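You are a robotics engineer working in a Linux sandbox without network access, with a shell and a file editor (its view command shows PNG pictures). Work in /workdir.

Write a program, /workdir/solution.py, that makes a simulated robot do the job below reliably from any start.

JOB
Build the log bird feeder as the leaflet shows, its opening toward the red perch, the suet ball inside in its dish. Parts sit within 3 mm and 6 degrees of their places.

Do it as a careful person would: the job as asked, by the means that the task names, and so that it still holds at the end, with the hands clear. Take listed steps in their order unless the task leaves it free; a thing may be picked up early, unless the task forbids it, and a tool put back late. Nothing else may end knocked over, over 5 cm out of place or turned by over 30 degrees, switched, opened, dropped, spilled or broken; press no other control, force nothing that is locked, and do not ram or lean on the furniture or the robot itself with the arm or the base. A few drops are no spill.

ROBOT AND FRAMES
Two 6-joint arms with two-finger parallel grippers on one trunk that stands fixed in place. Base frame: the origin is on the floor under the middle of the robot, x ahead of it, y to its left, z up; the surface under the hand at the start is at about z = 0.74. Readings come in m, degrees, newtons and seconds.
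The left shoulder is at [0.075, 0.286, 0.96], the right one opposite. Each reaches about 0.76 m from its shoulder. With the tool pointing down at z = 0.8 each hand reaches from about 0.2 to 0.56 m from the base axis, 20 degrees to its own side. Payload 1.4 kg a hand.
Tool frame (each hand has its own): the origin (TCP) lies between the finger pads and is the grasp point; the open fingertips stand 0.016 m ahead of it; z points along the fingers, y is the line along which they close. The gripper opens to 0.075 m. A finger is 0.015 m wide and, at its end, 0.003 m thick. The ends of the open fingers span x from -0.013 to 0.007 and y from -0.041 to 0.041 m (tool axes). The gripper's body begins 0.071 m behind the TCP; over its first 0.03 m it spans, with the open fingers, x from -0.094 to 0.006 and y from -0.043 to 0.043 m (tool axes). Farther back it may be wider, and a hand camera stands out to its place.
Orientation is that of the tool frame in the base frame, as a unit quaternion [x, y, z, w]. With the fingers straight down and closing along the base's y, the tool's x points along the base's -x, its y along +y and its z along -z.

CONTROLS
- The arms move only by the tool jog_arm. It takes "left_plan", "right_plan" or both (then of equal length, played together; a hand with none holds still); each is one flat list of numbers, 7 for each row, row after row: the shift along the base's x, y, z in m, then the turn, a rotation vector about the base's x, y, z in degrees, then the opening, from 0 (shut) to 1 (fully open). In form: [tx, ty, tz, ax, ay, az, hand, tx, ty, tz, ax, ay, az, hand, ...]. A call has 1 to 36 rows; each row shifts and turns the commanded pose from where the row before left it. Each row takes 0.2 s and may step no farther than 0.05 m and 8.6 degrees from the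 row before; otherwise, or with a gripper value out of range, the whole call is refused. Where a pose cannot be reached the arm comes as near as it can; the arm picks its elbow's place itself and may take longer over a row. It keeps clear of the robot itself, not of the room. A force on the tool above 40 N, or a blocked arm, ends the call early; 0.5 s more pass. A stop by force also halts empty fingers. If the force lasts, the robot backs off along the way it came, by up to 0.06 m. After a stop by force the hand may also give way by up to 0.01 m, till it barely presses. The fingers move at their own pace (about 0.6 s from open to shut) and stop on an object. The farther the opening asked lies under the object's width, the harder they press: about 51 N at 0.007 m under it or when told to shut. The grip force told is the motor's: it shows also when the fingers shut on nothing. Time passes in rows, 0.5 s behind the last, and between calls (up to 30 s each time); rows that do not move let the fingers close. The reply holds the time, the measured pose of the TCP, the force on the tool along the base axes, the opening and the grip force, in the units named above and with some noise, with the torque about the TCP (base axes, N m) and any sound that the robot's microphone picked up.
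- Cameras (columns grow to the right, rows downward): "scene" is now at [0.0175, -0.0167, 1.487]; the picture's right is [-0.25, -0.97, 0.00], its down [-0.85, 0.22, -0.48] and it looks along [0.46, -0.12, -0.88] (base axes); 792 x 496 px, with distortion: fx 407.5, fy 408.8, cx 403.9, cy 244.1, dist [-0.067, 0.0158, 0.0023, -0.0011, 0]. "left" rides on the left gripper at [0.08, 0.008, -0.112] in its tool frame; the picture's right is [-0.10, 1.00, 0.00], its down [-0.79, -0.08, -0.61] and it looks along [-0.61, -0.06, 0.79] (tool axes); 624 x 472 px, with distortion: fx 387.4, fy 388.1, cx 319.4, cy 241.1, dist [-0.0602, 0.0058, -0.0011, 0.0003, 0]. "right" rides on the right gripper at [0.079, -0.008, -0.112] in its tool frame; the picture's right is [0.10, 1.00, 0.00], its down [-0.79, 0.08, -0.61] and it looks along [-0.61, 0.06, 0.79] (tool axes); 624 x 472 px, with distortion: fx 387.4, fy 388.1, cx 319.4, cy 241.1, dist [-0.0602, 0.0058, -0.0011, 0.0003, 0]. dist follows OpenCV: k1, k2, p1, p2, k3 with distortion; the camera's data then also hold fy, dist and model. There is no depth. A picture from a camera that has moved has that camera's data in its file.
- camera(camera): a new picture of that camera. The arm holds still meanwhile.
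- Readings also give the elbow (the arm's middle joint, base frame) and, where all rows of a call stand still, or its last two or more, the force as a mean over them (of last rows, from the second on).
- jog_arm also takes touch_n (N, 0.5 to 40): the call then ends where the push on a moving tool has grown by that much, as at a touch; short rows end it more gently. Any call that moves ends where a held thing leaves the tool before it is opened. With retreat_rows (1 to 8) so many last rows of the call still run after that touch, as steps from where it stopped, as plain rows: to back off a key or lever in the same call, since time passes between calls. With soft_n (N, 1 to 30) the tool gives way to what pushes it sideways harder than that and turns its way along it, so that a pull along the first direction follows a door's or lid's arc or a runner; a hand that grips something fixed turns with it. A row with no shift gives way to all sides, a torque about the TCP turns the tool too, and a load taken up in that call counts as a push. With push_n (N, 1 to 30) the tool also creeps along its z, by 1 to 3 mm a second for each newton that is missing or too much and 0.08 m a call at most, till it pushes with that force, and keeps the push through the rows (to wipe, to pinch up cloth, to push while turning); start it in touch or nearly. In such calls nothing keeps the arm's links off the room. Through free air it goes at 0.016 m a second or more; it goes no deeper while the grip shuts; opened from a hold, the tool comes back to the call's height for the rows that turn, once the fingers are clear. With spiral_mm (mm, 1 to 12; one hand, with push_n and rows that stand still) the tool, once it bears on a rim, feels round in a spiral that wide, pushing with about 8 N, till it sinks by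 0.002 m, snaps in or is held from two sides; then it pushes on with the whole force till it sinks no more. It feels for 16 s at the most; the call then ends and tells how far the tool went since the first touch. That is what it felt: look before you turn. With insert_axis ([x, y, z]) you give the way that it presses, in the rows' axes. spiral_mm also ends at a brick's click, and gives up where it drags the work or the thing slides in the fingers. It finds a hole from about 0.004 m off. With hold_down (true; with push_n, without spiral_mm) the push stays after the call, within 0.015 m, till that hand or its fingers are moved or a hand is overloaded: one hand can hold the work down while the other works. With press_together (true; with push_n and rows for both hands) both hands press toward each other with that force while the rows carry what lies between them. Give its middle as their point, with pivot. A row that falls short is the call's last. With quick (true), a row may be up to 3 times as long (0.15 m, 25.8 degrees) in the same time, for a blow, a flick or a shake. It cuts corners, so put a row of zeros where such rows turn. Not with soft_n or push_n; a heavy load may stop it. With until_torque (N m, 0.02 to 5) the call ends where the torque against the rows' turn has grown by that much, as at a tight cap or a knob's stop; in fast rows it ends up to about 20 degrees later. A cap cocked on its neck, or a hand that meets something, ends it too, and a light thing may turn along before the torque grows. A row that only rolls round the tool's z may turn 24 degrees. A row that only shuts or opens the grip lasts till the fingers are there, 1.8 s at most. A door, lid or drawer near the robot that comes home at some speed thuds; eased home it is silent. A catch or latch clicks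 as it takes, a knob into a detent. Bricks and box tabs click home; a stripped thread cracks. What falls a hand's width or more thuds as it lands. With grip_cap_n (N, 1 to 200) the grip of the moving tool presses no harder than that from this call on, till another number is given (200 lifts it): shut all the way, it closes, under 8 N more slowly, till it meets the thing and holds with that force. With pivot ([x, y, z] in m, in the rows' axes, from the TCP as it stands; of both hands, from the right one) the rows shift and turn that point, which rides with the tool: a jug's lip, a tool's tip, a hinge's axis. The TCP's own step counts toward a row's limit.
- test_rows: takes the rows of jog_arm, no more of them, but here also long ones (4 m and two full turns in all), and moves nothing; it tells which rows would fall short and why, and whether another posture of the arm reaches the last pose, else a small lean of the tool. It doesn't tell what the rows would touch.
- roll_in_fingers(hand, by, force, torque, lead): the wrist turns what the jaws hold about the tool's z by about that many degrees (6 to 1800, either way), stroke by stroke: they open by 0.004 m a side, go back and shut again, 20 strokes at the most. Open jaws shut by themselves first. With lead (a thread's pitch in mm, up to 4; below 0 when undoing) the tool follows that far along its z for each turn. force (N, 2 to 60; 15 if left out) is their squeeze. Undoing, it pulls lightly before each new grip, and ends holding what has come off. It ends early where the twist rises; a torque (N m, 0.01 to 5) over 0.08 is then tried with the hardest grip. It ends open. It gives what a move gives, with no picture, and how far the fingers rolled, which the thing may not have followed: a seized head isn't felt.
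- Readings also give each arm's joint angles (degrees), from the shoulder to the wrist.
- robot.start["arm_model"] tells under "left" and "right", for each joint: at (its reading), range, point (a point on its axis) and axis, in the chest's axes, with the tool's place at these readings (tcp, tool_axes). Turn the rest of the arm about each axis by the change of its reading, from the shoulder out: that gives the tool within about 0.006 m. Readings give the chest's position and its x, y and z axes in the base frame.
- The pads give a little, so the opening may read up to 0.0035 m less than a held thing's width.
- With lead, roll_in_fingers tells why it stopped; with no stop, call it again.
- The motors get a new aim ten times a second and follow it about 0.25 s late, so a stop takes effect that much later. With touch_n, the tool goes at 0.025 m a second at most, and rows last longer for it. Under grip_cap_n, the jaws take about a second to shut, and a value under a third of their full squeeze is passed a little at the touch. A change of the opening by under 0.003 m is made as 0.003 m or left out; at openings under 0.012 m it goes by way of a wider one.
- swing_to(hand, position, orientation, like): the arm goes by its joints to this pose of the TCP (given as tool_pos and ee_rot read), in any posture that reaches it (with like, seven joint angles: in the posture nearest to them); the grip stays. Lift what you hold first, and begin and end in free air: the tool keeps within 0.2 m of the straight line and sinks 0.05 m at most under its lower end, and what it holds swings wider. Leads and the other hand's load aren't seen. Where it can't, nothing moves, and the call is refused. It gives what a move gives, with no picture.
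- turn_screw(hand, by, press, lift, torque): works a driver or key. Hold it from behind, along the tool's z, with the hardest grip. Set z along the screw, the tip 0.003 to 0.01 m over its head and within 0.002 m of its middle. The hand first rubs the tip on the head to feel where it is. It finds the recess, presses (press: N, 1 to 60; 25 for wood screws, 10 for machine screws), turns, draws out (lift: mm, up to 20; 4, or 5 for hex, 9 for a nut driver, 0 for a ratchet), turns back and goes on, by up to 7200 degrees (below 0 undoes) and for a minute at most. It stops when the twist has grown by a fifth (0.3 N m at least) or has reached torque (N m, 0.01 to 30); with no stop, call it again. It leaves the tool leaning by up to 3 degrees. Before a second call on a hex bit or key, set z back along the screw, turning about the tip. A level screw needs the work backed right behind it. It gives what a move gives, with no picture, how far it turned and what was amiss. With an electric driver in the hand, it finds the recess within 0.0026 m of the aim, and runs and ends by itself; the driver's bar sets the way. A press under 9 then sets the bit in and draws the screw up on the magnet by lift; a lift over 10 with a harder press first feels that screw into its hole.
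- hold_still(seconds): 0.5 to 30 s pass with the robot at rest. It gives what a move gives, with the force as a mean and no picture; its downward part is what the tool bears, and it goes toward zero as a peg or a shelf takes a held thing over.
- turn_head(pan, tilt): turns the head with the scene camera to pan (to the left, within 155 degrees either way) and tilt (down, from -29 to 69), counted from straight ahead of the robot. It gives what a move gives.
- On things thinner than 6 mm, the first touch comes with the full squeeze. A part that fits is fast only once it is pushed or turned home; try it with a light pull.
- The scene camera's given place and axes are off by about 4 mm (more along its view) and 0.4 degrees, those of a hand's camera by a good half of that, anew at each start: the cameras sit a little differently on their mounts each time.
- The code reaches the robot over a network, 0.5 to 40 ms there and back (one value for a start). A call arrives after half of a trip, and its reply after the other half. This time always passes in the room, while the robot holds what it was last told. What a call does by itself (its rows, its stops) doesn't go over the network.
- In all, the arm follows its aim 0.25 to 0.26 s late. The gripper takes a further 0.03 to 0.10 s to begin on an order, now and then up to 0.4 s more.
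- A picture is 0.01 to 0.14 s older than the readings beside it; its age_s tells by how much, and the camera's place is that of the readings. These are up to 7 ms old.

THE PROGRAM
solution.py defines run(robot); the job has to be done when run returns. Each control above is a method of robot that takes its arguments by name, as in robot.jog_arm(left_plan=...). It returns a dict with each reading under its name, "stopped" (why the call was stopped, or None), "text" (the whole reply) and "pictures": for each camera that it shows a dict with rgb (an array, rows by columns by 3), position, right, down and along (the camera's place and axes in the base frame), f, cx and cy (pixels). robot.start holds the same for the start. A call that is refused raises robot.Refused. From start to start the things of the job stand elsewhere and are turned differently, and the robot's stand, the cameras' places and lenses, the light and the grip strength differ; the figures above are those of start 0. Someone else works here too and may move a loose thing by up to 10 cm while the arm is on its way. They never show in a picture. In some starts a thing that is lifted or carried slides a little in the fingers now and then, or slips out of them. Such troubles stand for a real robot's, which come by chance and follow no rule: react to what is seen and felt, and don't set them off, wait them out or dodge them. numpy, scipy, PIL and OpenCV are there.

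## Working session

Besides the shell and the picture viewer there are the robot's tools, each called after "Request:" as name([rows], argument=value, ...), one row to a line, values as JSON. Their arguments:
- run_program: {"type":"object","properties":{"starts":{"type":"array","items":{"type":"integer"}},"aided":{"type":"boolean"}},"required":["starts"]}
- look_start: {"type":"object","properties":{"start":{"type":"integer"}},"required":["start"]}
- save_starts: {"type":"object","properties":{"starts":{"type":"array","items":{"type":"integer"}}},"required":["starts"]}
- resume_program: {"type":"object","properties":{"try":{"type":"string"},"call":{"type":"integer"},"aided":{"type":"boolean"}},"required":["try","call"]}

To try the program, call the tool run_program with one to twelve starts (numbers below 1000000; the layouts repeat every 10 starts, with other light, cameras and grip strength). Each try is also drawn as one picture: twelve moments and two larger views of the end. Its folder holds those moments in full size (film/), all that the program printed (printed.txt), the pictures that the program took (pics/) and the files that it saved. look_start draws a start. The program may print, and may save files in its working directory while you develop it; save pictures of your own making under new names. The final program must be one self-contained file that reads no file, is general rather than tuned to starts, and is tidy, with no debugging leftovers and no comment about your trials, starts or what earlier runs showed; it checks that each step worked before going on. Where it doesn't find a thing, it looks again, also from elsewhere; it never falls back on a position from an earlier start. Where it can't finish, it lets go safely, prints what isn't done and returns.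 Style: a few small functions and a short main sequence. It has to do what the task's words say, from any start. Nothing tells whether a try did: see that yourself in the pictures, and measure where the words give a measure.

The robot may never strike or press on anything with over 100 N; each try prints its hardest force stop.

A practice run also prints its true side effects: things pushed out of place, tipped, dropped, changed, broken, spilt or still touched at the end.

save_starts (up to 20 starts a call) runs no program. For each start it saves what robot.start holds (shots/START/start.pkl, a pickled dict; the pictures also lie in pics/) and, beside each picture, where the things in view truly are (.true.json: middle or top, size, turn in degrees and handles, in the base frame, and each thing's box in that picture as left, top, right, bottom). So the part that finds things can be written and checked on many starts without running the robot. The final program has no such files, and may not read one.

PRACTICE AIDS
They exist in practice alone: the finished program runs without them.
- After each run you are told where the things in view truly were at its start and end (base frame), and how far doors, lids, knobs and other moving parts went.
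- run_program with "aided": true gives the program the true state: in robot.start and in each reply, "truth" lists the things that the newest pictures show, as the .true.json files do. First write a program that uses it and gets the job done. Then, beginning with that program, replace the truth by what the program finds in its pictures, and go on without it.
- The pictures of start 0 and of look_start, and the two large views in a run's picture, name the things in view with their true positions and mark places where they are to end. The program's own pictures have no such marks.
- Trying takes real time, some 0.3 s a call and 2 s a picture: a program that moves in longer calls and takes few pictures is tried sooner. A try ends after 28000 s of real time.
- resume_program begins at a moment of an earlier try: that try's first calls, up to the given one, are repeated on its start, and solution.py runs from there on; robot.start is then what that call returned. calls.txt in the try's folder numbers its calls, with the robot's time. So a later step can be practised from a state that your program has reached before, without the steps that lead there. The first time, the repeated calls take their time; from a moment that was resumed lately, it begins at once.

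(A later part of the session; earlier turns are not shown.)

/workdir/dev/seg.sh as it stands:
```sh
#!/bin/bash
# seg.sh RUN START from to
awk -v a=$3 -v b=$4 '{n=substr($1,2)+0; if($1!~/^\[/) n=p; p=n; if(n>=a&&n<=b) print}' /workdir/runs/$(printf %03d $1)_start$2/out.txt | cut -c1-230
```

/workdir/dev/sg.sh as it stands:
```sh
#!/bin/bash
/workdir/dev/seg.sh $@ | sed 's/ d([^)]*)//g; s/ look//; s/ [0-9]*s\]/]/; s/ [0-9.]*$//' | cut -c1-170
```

```bash
cd /workdir/dev; ./sg.sh 28 5003 596 700 | grep -E "LOCATE|PICK|DOWN|SEAT|!!|survey|shut" | sed 's/np.float64//g' | cut -c1-140 | head -40; n=$(grep -m1 "turret does not" ../runs/028_start5000/out.txt | sed 's/\[\([0-9]*\).*/\1/'); echo "== 5000 $n"; ./sg.sh 28 5000 $((n-34)) $((n)) | grep -v seats | cut -c1-150; ./sg.sh 28 5000 $n 854 | grep -E "LOCATE|PICK|DOWN|SEAT|HAND|!!" | cut -c1-120
```

```text
[596]   LOCATE ridge None 2s
[601]   LOCATE ridge None 2s
[606]   LOCATE ridge None 2s
[606] PICK ridge right (501 -177 901) tilt17 lean-7 c5.3 at(23 -0 16) w14 o40 mis11 q(5 43 68 70 16 -103)
[612]   shut 13.6 57.8 F(0 -0 1)
[614] DOWN ridge right (385 63 765) tilt16 lean-0 q(39 58 72 47 16 -93)
[621] survey False 18 gone ['long'] new []
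[623] survey False 18 gone [] new []
[625] survey False 18 gone [] new []
[631]   LOCATE long None 3s
[636]   LOCATE long None 2s
[641]   LOCATE long None 2s
[641] PICK long right (549 -191 850) tilt32 lean28 c2.7 at(-7 0 23) w18 o43 mis0 q(16 33 96 24 -23 -104)
[645] !! Trouble: the long is not where it was
[649] survey False 18 gone [] new [('long', '(611 -213 740)', (1.0))]
[651] survey False 18 gone [] new []
[653] survey False 18 gone [] new []
[659]   LOCATE long ('(562 -192 820)', 'up', '(-0.4 0.9 0.2)', 'propped') 4s
[659] PICK long right (557 -177 839) tilt17 lean0 c5.6 at(-17 4 16) w32 o51 mis12 q(15 60 46 68 -18 -81)
[661] !! Trouble: the long is not where it was
[665] survey False 18 gone [] new [('long', '(612 -213 740)', (1.0))]
[667] survey False 18 gone [] new []
[669] survey False 18 gone [] new []
[675]   LOCATE long ('(543 -200 841)', 'up', '(0.0 0.0 1.0)', 'propped') 3s
[675] !! Trouble: the long is not to be seen
[676] survey False 18 gone [] new []
[678] survey False 18 gone [] new []
[680] survey False 18 gone [] new []
[683]   LOCATE long None 2s
[688]   LOCATE long None 2s
[688] !! Trouble: the long is not to be seen
[689] survey False 18 gone [] new []
[691] survey False 18 gone [] new []
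[693] survey False 18 gone [] new []
[696]   LOCATE long None 2s
== 5000 744
[710]   ROBOT jog_arm {'right hand out of reach, approached as far as the arm can': 'row 2 (row 2: joint 4 at its end (1 is at the shoulder); short by
[712]   rl sup.52/.60 part.43/75,.69/29 pinch(1.6 -0.1 2.1 0.2 -9.6 -0.2) err(-9.5 49.3 10.1 10.5 2.3 0.2) F(1 -0 -1)
[716]   rl sup.55/.61 part.42/75,.68/29 pinch(1.7 -0.0 1.9 0.2 -9.9 -0.3) err(-5.9 36.2 12.8 8.8 1.5 0.3) F(3 0 -0)
[717]   ROBOT jog_arm {'right hand out of reach, approached as far as the arm can': 'row 3 (row 3: joint 4 at its end (1 is at the shoulder); short by
[719]   rl sup.60/.63 part.50/74,.68/31 pinch(1.2 -0.0 2.3 0.2 -11.1 -0.3) err(-16.6 60.9 31.2 15.9 4.7 -0.6) F(-1 0 -1)
[722]   rl sup.53/.61 part.44/75,.47/30 pinch(1.7 -0.0 1.9 0.2 -10.8 -0.3) err(-11.5 38.4 1.5 8.7 2.9 -0.6) F(6 2 0)
[725]   rl sup.53/.61 part.42/75,.68/30 pinch(1.7 -0.1 2.0 0.2 -9.7 -0.3) err(-10.2 50.2 13.1 11.1 2.5 -0.4) F(3 0 -2)
[726]   ROBOT jog_arm {'right hand out of reach, approached as far as the arm can': 'row 1 (row 1: joint 4 at its end (1 is at the shoulder); short by
[728]   rl sup.62/.62 part.53/74,.67/30 pinch(1.2 -0.0 2.3 0.2 -10.9 -0.3) err(-11.3 56.4 21.8 14.1 2.9 -0.3) F(-4 -1 -2)
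[731]   rl sup.55/.60 part.53/75,.61/30 pinch(1.2 -0.0 2.2 0.2 -11.1 -0.3) err(-8.1 37.0 -4.1 8.3 1.9 -0.2) F(-3 -1 -3)
[734]   rl sup.54/.61 part.48/75,.61/30 pinch(1.6 -0.0 1.9 0.2 -10.3 -0.3) err(-9.9 42.5 -1.5 8.6 2.5 -0.2) F(-7 -1 -3)
[735]   ROBOT jog_arm {'heard': 'thud'}
[736]   CHECK
[738]   REFIT turret (-0.5 -5.2 -3.6 3.6 0.2 -0.6)
[738]   rl sup.52/.56 part.03/83,.06/52 err(-0.7 -5.5 -3.7 3.6 0.2 -0.6) F(4 1 -1)
[741]   rl sup.52/.56 part.05/77,.01/54 err(0.1 -0.1 -0.0 0.1 -0.0 0.0) F(3 1 2)
[744]   REFIT turret (1.0 -1.4 -5.0 7.6 -0.2 -0.1)
[744]   rl sup.48/.55 part.02/66,.07/50 err(0.8 -1.5 -4.9 7.7 -0.3 -0.1) F(5 1 2)
[744] !! Trouble: the turret does not sit right
[744] !! Trouble: the turret does not sit right
[761]   LOCATE turret None 2s
[766]   LOCATE turret None 1s
[766] !! Trouble: the turret is not to be seen
[777]   LOCATE turret None 1s
[777] !! Trouble: the turret is not to be seen
[788]   LOCATE turret ('(669 -255 758)', 'up', '(-0.4 -0.6 -0.7)', 'propped') 2s
[788] PICK turret right (664 -262 774) tilt41 lean24 c11.4 at(-0 -5 25) w28 o59 mis32 q(-4 71 44 32 29 8)
[790] !! Trouble: the turret is not where it was
[804]   LOCATE turret ('(674 -244 752)', 'up', '(-1.0 0.0 0.0)', 'flat') 3s
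[804] PICK turret right (672 -252 764) tilt35 lean11 c15.9 at(-5 0 37) w28 o51 mis32 q(-8 82 33 45 31 -95)
[814] DOWN turret right (396 -23 786) tilt56 lean16 q(53 33 124 -15 -48 -65)
[821] PICK turret right (406 -36 779) tilt13 lean0 c0.4 at(-0 -6 31) w28 o48 mis0 q(38 41 93 30 6 31)
[831] SEAT turret right (496 -194 950) tilt14 lean-0 q(14 35 64 64 -4 -10)
```

```bash
cd /workdir; wc -l src/*.py; ls runs | tail -30
```

```text
   81 src/a_geometry.py
  170 src/b_shapes.py
   35 src/c_colour.py
  257 src/d_vision.py
  180 src/dd_search.py
   57 src/e_kinematics.py
  180 src/f_arm.py
  347 src/g_plan.py
  575 src/h_work.py
 1882 total
026_start3001
026_start3002
026_start3003
026_start3004
026_start3005
026_start3007
027_start2000
027_start4000
027_start4001
027_start4002
027_start4003
027_start4004
027_start4005
027_start4006
027_start4007
027_start4008
027_start4009
027_start4010
028_start5000
028_start5001
028_start5002
028_start5003
028_start5004
028_start5005
028_start5006
028_start5007
028_start5008
028_start5009
028_start5013
028_start5019
```

```bash
cd /workdir; cat src/h_work.py
```

```text
# ---------------------------------------------------------------- what the robot knows of the table

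COLOUR_GROUPS = [["leaflet"], ["base"], ["roof"] * 2, ["ridge"], ["long"] * 3 + ["stub"] * 2,
                 ["gable"] * 2 + ["cross"] * 4 + ["ball"], ["turret"], ["dish"]]
LOOK_ALIKES = {"cross": "gable", "gable": "cross"}
SEATED_SPREAD = spread([0.6, 0.6, 0.3], [0.6, 0.3, 0.5])
UNSEATED_SPREAD = spread([5, 3, 4], [8, 4, 3])
GRIPPED_SPREAD = spread([1, 0.7, 1], [0.6, 1, 0.6])
HELD_SPREAD = spread([1.5, 0.1, 1.5], [0.2, 1.5, 0.2])
SLID_SPREAD = spread([5, 0.05, 5], [0.1, 10, 0.1])


def wobble(part):
    """Covariance of the turret's roll between the fingers, which touch only its thin eaves."""
    axis = part.local[:3, 0] * 3 * DEG * (part.kind == "turret")
    step = np.r_[np.cross(apply(part.local, [0, 0, 0.0425]), axis), axis]
    return np.outer(step, step)


class Bench:
    """The two arms, the things on the table, and the looks that keep their poses up to date."""

    def __init__(self, robot):
        self.robot, self.arms = robot, [Arm(robot, side) for side in SIDE]
        self.limbs = [body for arm in self.arms for body in arm.bodies]
        self.things, self.strays, self.seated = [], [], {}
        self.table, self.outlines, self.strangers = None, [], list(self.arms)
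        self.dice = np.random.default_rng(0)

    @property
    def base(self):
        return next(iter(self.loose("base")), None)

    @property
    def holder(self):
        return next((arm for arm in self.arms if arm.held), None)

    @property
    def due(self):
        return next((step for step in STEPS if step.number not in self.seated), None)

    def loose(self, *kinds):
        return [thing for thing in self.things if thing.kind in kinds and not thing.parent]

    def missing(self, kinds):
        return list((Counter(kinds) - Counter(thing.kind for thing in self.things)).elements())

    def around(self, part):
        return [thing for thing in self.things if thing is not part] + self.limbs

    def other(self, arm):
        return self.arms[arm is self.arms[0]]

    def nearer_arm(self, point):
        return min(self.arms, key=lambda arm: arm.distance(point))

    def ground(self, without=(), also=()):
        return Ground(self.table, [thing for thing in self.things if thing not in without] + list(also))

    def route(self, arm, posture):
        return way_to(arm, posture, self.ground([arm.held], self.other(arm).bodies))

    def park(self, arm):
        if length(arm.aim - arm.rest) > 0.1:
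            arm.follow([arm.rest] if self.table is None else self.route(arm, arm.rest))

    def forget(self, part):
        """Marks a part as gone astray, so that the next survey searches for it."""
        part.attach(None)
        self.things.remove(part)
        self.strays.append(part)
        self.seated = {number: other for number, other in self.seated.items() if other is not part}

    def head_view(self):
        picture = self.robot.camera(camera="scene")["pictures"]["scene"]
        return View(picture, Body(camera_pose(picture)))

    def survey(self):
        """Looks over the table with the arms out of the way, and from elsewhere for what is missing or astray."""
        for part in [thing for thing in self.things if thing.parent]:
            if part not in [*self.seated.values(), *(arm.held for arm in self.arms)]:
                self.forget(part)
        for arm in sorted(self.arms, key=lambda arm: bool(arm.held)):
            self.park(arm)
        known, view, (pan, tilt) = list(self.things), self.head_view(), self.robot.start["head pan, tilt"]
        if not self.take_stock(view):
            for aside in (-20, 20):
                self.robot.turn_head(pan=pan + aside, tilt=tilt - 5)
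                self.take_stock(self.head_view())
            self.robot.turn_head(pan=pan, tilt=tilt)
        if not self.base:
            raise Trouble("the base is not to be seen")
        while self.strangers:
            self.get_to_know(self.strangers[-1])
            self.strangers.pop()
        if not self.holder:
            self.round_up(view, [thing for thing in self.loose(*FACES) if thing not in known])

    def take_stock(self, view):
        """Forgets what is no longer in its place, searches the bare table for what is missing and tells whether all is found."""
        if self.table is None:
            self.table = on_plane(view, cloth_outline(view))[:, :2]
        if self.base:
            self.follow_up(view)
        search = Search(view, self.things + self.limbs)
        for group in COLOUR_GROUPS:
            self.things += search.find(self.missing(group))
            if group == ["leaflet"]:
                search.keep_within(cloth_outline(view))
        for thing in self.loose("leaflet", *FACES):
            thing.prior = thing.local, leeway(thing, 3, 0.2 / thing.shape.high[0])
        return not self.missing(sum(COLOUR_GROUPS, []))

    def follow_up(self, view):
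        """Fits the known things to a view from the head, and forgets those that it does not bear out."""
        def attempt():
            priors = {thing: (thing.local, leeway(thing, 3, 3)) for thing in self.things if not thing.parent}
            self.outlines = fit([view], self.things, priors, (4, 2), self.limbs)[0]
            return self.support(house)[0], self.outlines, {thing: thing.local for thing in priors}

        house = [self.base, *self.seated.values()]
        best = attempt()
        if best[0] < 0.4:
            align_roughly(view, house, self.base, leeway(self.base, 50, 15), self.limbs)
            best = max(best, attempt(), key=itemgetter(0))
        _, self.outlines, poses = best
        place(poses)
        for part in self.loose(*FACES):
            if not self.seen(part, 0.42):
                self.forget(part)
        for part in house[1:]:
            if part.kind not in FAINT_EDGES and not self.seen(part, 0.18, 12):
                self.forget(part)

    def round_up(self, view, found):
        """Looks closely for each part that is missing or was astray, as it may lie on something."""
        kinds = Counter(self.missing(step.kind for step in STEPS)) | Counter(stray.kind for stray in self.strays)
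        for kind in kinds.elements():
            leads = [part for part in found if part.kind == kind][:1]
            self.things, found = ([thing for thing in things if thing not in leads] for things in (self.things, found))
            strays, clues = [stray for stray in self.strays if stray.kind == kind][:1], Clues(view, self.around(None))
            guesses = [part.local for part in leads] + tumbled_poses([clues], kind)[:1] + [stray.local for stray in strays]
            self.strays = [stray for stray in self.strays if stray not in strays]
            elsewhere = on_table(*self.dice.uniform((0.25, -0.6), (0.7, 0.5)), 0)
            self.things += self.inspect(kind, clues, [*guesses, elsewhere]) or leads
        for step in STEPS:
            for part in self.loose(step.kind):
                if step.number not in self.seated and self.sits(part, step):
                    self.put_in_seat(part, step)
                    self.seated[step.number] = part

    def inspect(self, kind, from_head, guesses):
        """Views each place where a part may be from two sides, until it is found."""
        for T in guesses:
            point = np.minimum(apply(T, SHAPES[kind].middle), [1, 1, TABLE_Z + 0.08]) + 0.07 * UP
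            arm, clues = self.nearer_arm(point), [from_head]
            for aside in (-40, 40):
                self.watch(arm, point, arm.bearing(point) + aside, 0.22, 0)
                self.look(arm)
                clues.append(Clues(self.outlines[0].view, self.around(None)))
            self.park(arm)
            if part := locate(clues, kind, guesses, self.things):
                part.prior, part.inspected = (part.local, leeway(part, 3, 3)), True
                return [part]

    def seat_of(self, part, step):
        """Of the seat's equal poses the one nearest to the part's, in the base's frame."""
        return min(step.seat @ symmetries(part.kind), key=lambda T: length(offset(self.base.world @ T, part.world)[3:]))

    def put_in_seat(self, part, step):
        part.local, part.parent = self.seat_of(part, step), self.base
        part.prior = part.local, spread([3, 3, 0.5], 0.5) if part.kind == "ball" else SEATED_SPREAD

    def sits(self, part, step):
        middle = pose(part.shape.middle)
        error = offset(self.base.world @ self.seat_of(part, step) @ middle, part.world @ middle)
        return length(error[:3]) < 0.006 if part.kind == "ball" else length(error[:3]) < 0.0027 and length(error[3:]) < 4 * DEG

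    def support(self, things):
        shares, amounts = np.array([outline.support(things) for outline in self.outlines]).T
        return shares @ amounts / (amounts.sum() + 1e-6), amounts.sum()

    def seen(self, thing, share=0.28, least=4):
        """Whether the last look agrees with the thing's pose, or had no view of it."""
        found, amount = self.support([thing])
        return found > share * FAINT_EDGES.get(thing.kind, 1) or amount < least

    def look(self, *arms, at=None, guesses=()):
        """Fits the hands and the things around them to new pictures; a part looked at may have moved."""
        views = [View(arm.picture(), arm.camera) for arm in arms]
        hands = {arm.hand: arm.expect() for arm in arms}
        things = [t for t in self.things if any(v.holds(v.project(apply(t.world, t.shape.spots)), -30).any() for v in views)]
        things = things or [self.base]
        movers = [body for body in dict.fromkeys(b for thing in things for b in thing.chain()) if body.prior]
        before = {body: body.local for body in [*hands, *movers]}
        held = [arm.held for arm in self.arms if arm.held]
        standing = [thing for thing in things if thing not in held]

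        def attempt(poses, searches=(), reaches=(10, 5, 3, 2)):
            place(poses)
            for search in searches:
                align_roughly(*search)
            self.outlines, doubts = fit(views, things, hands | {body: body.prior for body in movers}, reaches, self.limbs)
            return self.support(things)[0], self.outlines, doubts, {body: body.local for body in before}

        best = attempt(before)
        searches = [(outline.view, standing, hand, doubt, self.limbs + held) for outline, (hand, (_, doubt)) in zip(self.outlines, hands.items())
                    if outline.support(standing)[0] < 0.45 or doubt[:3, :3].trace() > 0.007 ** 2]
        if searches:
            best = max(best, attempt(before, searches), key=itemgetter(0))
        place(best[3])
        if at in things and self.find_again(views, at, guesses):
            best = attempt({}, reaches=(4, 2))
        share, self.outlines, doubts, _ = best
        if share < 0.2:
            return place(before)
        for arm in arms:
            arm.learn(doubts[arm.hand])
        for thing in standing:
            if thing.prior and not thing.parent:
                thing.prior = thing.local, doubts[thing] + leeway(thing, 0.5, 0.4)

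    def find_again(self, views, part, guesses):
        """Tests whether a part has slid in the fingers, been moved on the table or missed its seat."""
        mover = part if part.prior else part.parent
        freedom = SLID_SPREAD + wobble(part) if mover is not part else UNSEATED_SPREAD if part.parent else leeway(part, 25, 10)
        moved_on = refit(views, part, mover, freedom, self.around(part), guesses)
        if moved_on:
            mover.prior = mover.local, mover.prior[1]
        return moved_on

    def mistaken(self, part):
        """Whether the last look shows the part to be its look-alike, in which case all such parts are sorted anew."""
        if part.kind not in LOOK_ALIKES or part.parent:
            return False
        search, kinds = Search(self.outlines[0].view, self.around(part)), (part.kind, LOOK_ALIKES[part.kind])
        (own, _, _), (other, sure, twin) = (search.judged(kind, part.local) for kind in kinds)
        if sure and other > 1.3 * own:
            self.things = [thing for thing in self.things if thing not in self.loose(*kinds)] + [twin]
        return twin in self.things

    def watch(self, arm, point, bearing, distance, best_tilt=26):
        """Points an arm's camera at a point, looking along about that bearing."""
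        arm.grip = FULL_OPENING
        aside, tilt, farther = np.meshgrid([-24, -12, 0, 12, 24], range(0, 56, 6), [0, 0.02, 0.05, 0.1])
        sight = turn("y", -30) @ shift(z=-distance - farther) @ turn("y", 30) @ pose(-MOUNTS[arm.side][:3, 3])
        tools = (pose(point) @ turn("z", bearing + aside) @ turn("y", -tilt) @ DOWN @ sight).reshape(-1, 4, 4)
        cost = effort(arm, shift(z=-0.015) @ tools, arm.grip, self.ground(also=self.other(arm).bodies), 0.015)
        cost += (farther * 10 + np.abs(tilt - best_tilt) / 40 + (aside / 35) ** 2).ravel() + nearness(arm, tools, self.other(arm))
        if np.isfinite(cost.min()):
            arm.follow(self.route(arm, arm.angles_for(tools[cost.argmin()])))

    def get_to_know(self, arm):
        """Looks at the table from several postures to learn the arm's errors."""
        near = sorted(self.things, key=lambda thing: arm.distance(thing.world[:3, 3]))[:8]
        bearings = sorted(arm.bearing(thing.middle) for thing in near)
        postures = np.array([(bearings[4], 30, 80, 62, 0, 0), (bearings[2], 35, 85, 45, 0, 70), (bearings[5], 22, 108, 22, 0, -35)]) * DEG
        pictures = []
        for posture in postures[::-1]:
            arm.follow(self.route(arm, posture))
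            pictures.append(arm.picture())
        arm.find_fingers(pictures)
        for posture in postures:
            arm.follow(self.route(arm, posture))
            self.look(arm)
        self.park(arm)


def place(poses):
    for body, local in poses.items():
        body.local = local


# ---------------------------------------------------------------- handling the parts

GRIP_FORCE = {"ball": 3.5, "dish": 16, "turret": 25}
AIM_CHANGES = np.array([(0, 0), (0, 0), (-3, 0), (3, 0), (0, 2), (0, -2)]) * MM

# A hand that presses down gives way outward by about this much.
OUTWARD_GIVE = 0.6 * MM


def stray(points, T, wanted, way):
    """How far points at one pose lie from those at another: the most across a way, and the most along it."""
    apart = apply(T, points) - apply(wanted, points)
    return length(apart - np.outer(apart @ way, way)).max(), (apart @ way).max()


def confirm(bench, part, expected_at):
    if bench.mistaken(part):
        raise Trouble(f"what was taken for a {part.kind} is none")
    bare = bench.outlines[0].view.bareness(part) > 0.2 and part.kind != "dish" and not part.inspected
    if bare or not bench.seen(part, 0.12 if part.inspected else 0.28) or length(part.middle - expected_at) > 0.012:
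        bench.forget(part)
        raise Trouble(f"the {part.kind} is not where it was")


def hover(bench, arm, part, goal, way, tolerance, helpers=(), first_gap=0.0):
    """Travels to where goal() says, from the given way, and corrects by sight until the hand is there."""
    was_at = part.middle
    for attempt in range(5):
        gap = first_gap * (attempt == 0)
        start = pose(way * (gap + 0.015)) @ goal()
        far = length(offset(start, arm.hand.world) * [1, 1, 1, 0.2, 0.2, 0.2]) > 0.04
        arm.glide(pose(way * gap) @ goal(), start, bench.route(arm, arm.angles_for(start))[:-1] if far else ())
        arm.settle()
        bench.look(arm, *helpers, at=part)
        if not part.parent:
            confirm(bench, part, was_at)
        points = apply(arm.held_pose(), arm.held.shape.corners * 0.7) if arm.held else PAD
        if stray(points, arm.hand.world, goal(), way)[0] < tolerance and not gap:
            return


def close_on(arm, part, hold, approach):
    miss = offset(part.world @ approach, arm.hand.world) * [1, 0, 1, 0, 1, 0]
    for force in (7, 200):
        arm.set_grip(0, grip_cap_n=min(force, GRIP_FORCE.get(part.kind, force)))
    if arm.opening < hold.width * 0.6:
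        arm.set_grip(hold.width + 0.02)
        raise Trouble(f"the fingers missed the {part.kind}")
    arm.held, arm.good_hold = part, np.allclose(hold.tools, approach, atol=0.15)
    part.local, part.parent, part.prior = inverse(hold.tools @ nudge(miss) @ PINCH), arm.pinch, None
    arm.pinch.local, arm.pinch.prior = PINCH, (PINCH, GRIPPED_SPREAD + wobble(part))


def measure_hold(bench, arm, *helpers):
    bench.look(arm, *helpers, at=arm.held)
    arm.pinch.prior = arm.pinch.local, HELD_SPREAD + wobble(arm.held)


def let_go(arm, way, distance=0.045, onto=None):
    part, arm.held = arm.held, None
    if part.parent is arm.pinch:
        part.attach(onto)
        part.prior = part.local, spread(1, 1)
    arm.set_grip(arm.opening + RELEASE_GAP)
    arm.glide(pose(way * distance) @ arm.hand.world, pace=0.3)


def pick_up(bench, arm, part, pick):
    arm.grip = pick.opening
    hover(bench, arm, part, lambda: shift(z=0.045) @ part.world @ pick.approach, UP, 0.005)
    for _ in range(3):
        start = shift(z=0.04) @ part.world @ pick.approach
        arm.glide(part.world @ pick.approach, start, [arm.angles_for(start)])
        if arm.force[2] < 6:
            arm.settle()
        bench.look(arm)
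        across, above = stray(PAD, arm.hand.world, part.world @ pick.approach, UP)
        if across < 0.003 and above < 0.0045:
            break
    for _ in range(3):
        if arm.force[2] > 9:
            arm.glide(shift(z=0.002) @ arm.hand.world)
    close_on(arm, part, pick, pick.approach)
    arm.glide(shift(z=0.045) @ arm.hand.world, pace=0.3)
    measure_hold(bench, arm)


def draw_near(bench, arm, part):
    """Hooks the shut fingertips behind a part that is too far to grasp, and slides it toward the shoulder."""
    spots = apply(part.world, part.shape.spots)
    spot = min(spots[spots[:, 2] > part.middle[2]], key=arm.distance)
    homeward = arm.homeward(spot)
    tip = np.r_[(0.93 * spot + 0.07 * part.middle - 0.023 * homeward)[:2], TABLE_Z + 0.009]
    tool = pose(tip) @ turn("z", arm.bearing(tip)) @ turn("y", -56) @ DOWN @ shift(-0.008, 0, -0.016)
    swept = np.vstack([apply(tool, hand_points(0)), spots]) + 0.04 * homeward + 0.01 * UP
    if arm.distance(spot) < 0.5 or np.isinf(bench.ground(bench.loose(*FACES)).crowding(swept)):
        raise Trouble(f"the {part.kind} cannot be grasped where it lies")
    arm.grip, hook = 0, inverse(part.world) @ tool
    hover(bench, arm, part, lambda: shift(z=0.05) @ part.world @ hook, UP, 0.005, first_gap=0.05)
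    for step in (0 * UP, 0.005 * homeward - 0.01 * UP, 0.1 * homeward - 0.01 * UP, 0.1 * homeward + 0.06 * UP):
        arm.glide(pose(step) @ part.world @ hook)
    bench.things.remove(part)


def set_down(bench, arm, spot):
    part = arm.held
    hover(bench, arm, part, lambda: shift(z=0.015) @ spot @ inverse(arm.held_pose()), UP, 0.008)
    arm.glide(spot @ inverse(arm.held_pose()))
    let_go(arm, UP)
    part.local = spot


def check_ridge(bench):
    """The ridge tips easily under a part that misses its seat."""
    for ridge in [part for part in bench.seated.values() if part.kind == "ridge"]:
        if bench.outlines[-1].support([ridge])[0] < 0.45:
            bench.forget(ridge)
            raise Trouble("the ridge may have tipped")


def set_in(bench, arm, target, step):
    """Lowers the held part into its seat, and lets go once it is seen to have engaged."""
    def hand_at(height, change=(0, 0)):
        lead = way * height + OUTWARD_GIVE * arm.homeward(target[:3, 3])
        return pose(lead) @ seat.world @ shift(*change) @ inverse(arm.held_pose())

    def sinks_to(height, change):
        arm.glide(hand_at(height, change), pace=0.12)
        bench.look(arm, helper, at=part)
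        return stray(part.shape.corners * 0.6, part.world, seat.world, way)[1] < height + step.depth / 3

    part, helper, way = arm.held, bench.other(arm), (bench.base.world @ step.seat)[:3, 2]
    seat, on_pegs = Body(inverse(bench.base.world) @ target, None, bench.base), part.kind in ("roof", "turret")
    arm.follow(bench.route(arm, arm.angles_for(hand_at(step.depth + 0.03))), 0.8)
    bench.watch(helper, apply(target, part.shape.middle), -55 * SIDE[helper.side], 0.38)
    bench.look(arm, helper, at=part)
    if bench.support([bench.base, *bench.seated.values()])[0] < 0.2:
        raise Trouble("the base is not where it was")
    for change in AIM_CHANGES:
        hover(bench, arm, part, lambda: hand_at(step.depth + 0.002, change), way, 0.0015, [helper], 0.005 * on_pegs)
        if all(sinks_to(height, change) for height in [step.depth * 0.4] * on_pegs + [0]):
            from_above = abs(arm.hand.world[:3, 1] @ way) < 0.5
            return let_go(arm, way if from_above else -arm.hand.world[:3, 2], onto=bench.base)
        arm.glide(pose(way * (step.depth + 0.01)) @ arm.hand.world)
        check_ridge(bench)
    arm.good_hold = False
    raise Trouble(f"the {part.kind} does not go into its seat")


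def check_seat(bench, arm, part, step):
    """Looks with both hands whether a part that was let go sits in its seat."""
    let_go_at = part.local
    for bearing in (None, 50, 0):
        if bearing is not None:
            bench.watch(arm, part.middle, -bearing * SIDE[arm.side], 0.24)
        bench.put_in_seat(part, step)
        bench.look(arm, bench.other(arm), at=part, guesses=[let_go_at])
        if bench.sits(part, step) and bench.seen(part, 0.2):
            bench.seated[step.number] = part
            return
    check_ridge(bench)
    raise Trouble(f"the {part.kind} does not sit right")


def hand_over(bench, giver, meeting, hold):
    part, taker = giver.held, bench.other(giver)
    giver.follow(bench.route(giver, giver.angles_for(meeting @ inverse(giver.held_pose()))), 0.8)
    taker.grip, way = min(hold.width + 0.025, FULL_OPENING), -(part.world @ hold.tools)[:3, 2]
    hover(bench, taker, part, lambda: part.world @ hold.tools @ shift(z=-0.04), way, 0.0025, [giver], 0.025)
    taker.glide(part.world @ hold.tools)
    bench.look(taker, giver)
    close_on(taker, part, hold, hold.tools)
    let_go(giver, -giver.hand.world[:3, 2], 0.06)
    measure_hold(bench, taker, giver)
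    bench.park(giver)


def recover(bench):
    """After trouble: draws the hands back and looks over the table."""
    for arm in sorted(bench.arms, key=lambda arm: bool(arm.held)):
        if length(arm.aim - arm.rest) < 0.1:
            continue
        arm.unlucky.append(arm.q)
        if not arm.held:
            arm.set_grip(max(arm.grip, arm.opening + RELEASE_GAP * (arm.grip == 0)))
        arm.glide(shift(z=0.03) @ arm.hand.world if arm.held else arm.hand.world @ shift(z=-0.04))
    bench.survey()


# ---------------------------------------------------------------- the job

MOST_TRIES = 16


def easiest(bench, parts, ground):
    """Of some parts the one that is easiest to pick up: the cost, the part and each arm's picks."""
    for skews in (3, 60):
        options = [(part, [(arm, picks_of(part, arm, ground, skews)) for arm in bench.arms]) for part in parts]
        best = min(((min(picks.cost.min(initial=99) for _, picks in each), part, each) for part, each in options), key=itemgetter(0))
        if best[0] < EASY:
            break
    return best


def neighbours(bench, thing, distance):
    return [part for part in bench.loose(*FACES) if 0 < length((part.world - thing.world)[:2, 3]) < distance]


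def walled_in_later(bench):
    """A part behind the base that the finished walls would make hard to reach."""
    house = [Body(step.seat, step.kind, bench.base) for step in STEPS]
    for part in neighbours(bench, bench.base, 0.28):
        due = max(i for i, step in enumerate(STEPS) if step.kind == part.kind)
        if part.world[0, 3] > bench.base.world[0, 3] + 0.04:
            later = easiest(bench, [part], bench.ground(also=house[:due]))[0]
            if later > EASY + 1 and later > easiest(bench, [part], bench.ground())[0] * 1.2 + 2:
                return part


def in_the_way(bench, part, cost):
    """A neighbour that is better moved before the part is picked up."""
    for thing in neighbours(bench, part, 0.17) if cost > 2 * EASY else ():
        if easiest(bench, [part], bench.ground([thing]))[0] + easiest(bench, [thing], bench.ground())[0] + EASY < cost:
            return thing


def propped_up(bench):
    """The highest of the parts that have fallen onto other things."""
    return max((part for part in bench.loose(*FACES) if not lies_flat(part)), key=lambda part: part.middle[2], default=None)


def journey(bench, part, to_seat=True):
    seat = bench.base.world @ bench.due.seat if to_seat and part.kind == bench.due.kind else None
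    return Journey(part.kind, seat, bench.arms, bench.ground([part]))


def fetch(bench):
    """Picks up the part that is due, or one that has to be moved before it."""
    part = propped_up(bench) or walled_in_later(bench)
    if not part:
        if not bench.loose(bench.due.kind):
            raise Trouble(f"the {bench.due.kind} is not to be seen")
        cost, part, _ = easiest(bench, bench.loose(bench.due.kind), bench.ground())
        part = in_the_way(bench, part, cost) or part
    leg = journey(bench, part).next_leg(easiest(bench, [part], bench.ground())[2])
    arm = bench.nearer_arm(part.middle)
    if not leg.action or (part.kind == "roof" and arm.distance(part.middle) > 0.6 and leg.hold.cost > EASY):
        draw_near(bench, arm, part)
    else:
        pick_up(bench, leg.arm, part, leg.hold)


def carry_on(bench):
    """Takes the held part one leg further: to its seat if it is due, else to a handier place."""
    arm, step = bench.holder, bench.due
    part, hold = arm.held, Holds(inverse(arm.held_pose())[None], np.array([arm.opening]), np.zeros(1))
    plan = journey(bench, part, arm.good_hold)
    leg = plan.next_leg([(arm, hold)])
    if leg.action == "seat":
        set_in(bench, arm, leg.target, step)
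        check_seat(bench, arm, part, step)
    elif leg.action == "hand":
        hand_over(bench, arm, leg.target, leg.taker_hold)
    else:
        set_down(bench, arm, leg.target if leg.action else plan.last_resort(arm))


def advance(bench):
    if not bench.holder:
        fetch(bench)
    if bench.holder:
        carry_on(bench)
    if not bench.holder:
        bench.survey()


def went_well(action, bench):
    try:
        action(bench)
        return True
    except (Trouble, bench.robot.Refused, ValueError, LookupError, cv2.error) as trouble:
        print(f"Trouble: {trouble}")
        return False


def carry_out(action, bench):
    """Does something or recovers from its trouble; tells whether the work can go on."""
    return any(went_well(attempt, bench) for attempt in (action, recover, recover, recover))


def run(robot):
    bench, tries = Bench(robot), Counter()
    going = carry_out(Bench.survey, bench)
    while going and bench.due and tries[bench.due.number] < MOST_TRIES:
        tries[bench.due.number] += 1
        going = carry_out(advance, bench)
    for _ in range(3):
        if bench.holder:
            bench.holder.good_hold = False
            carry_out(advance, bench)
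    if bench.due:
        print("Not done:", ", ".join(step.kind for step in STEPS if step.number not in bench.seated))
```

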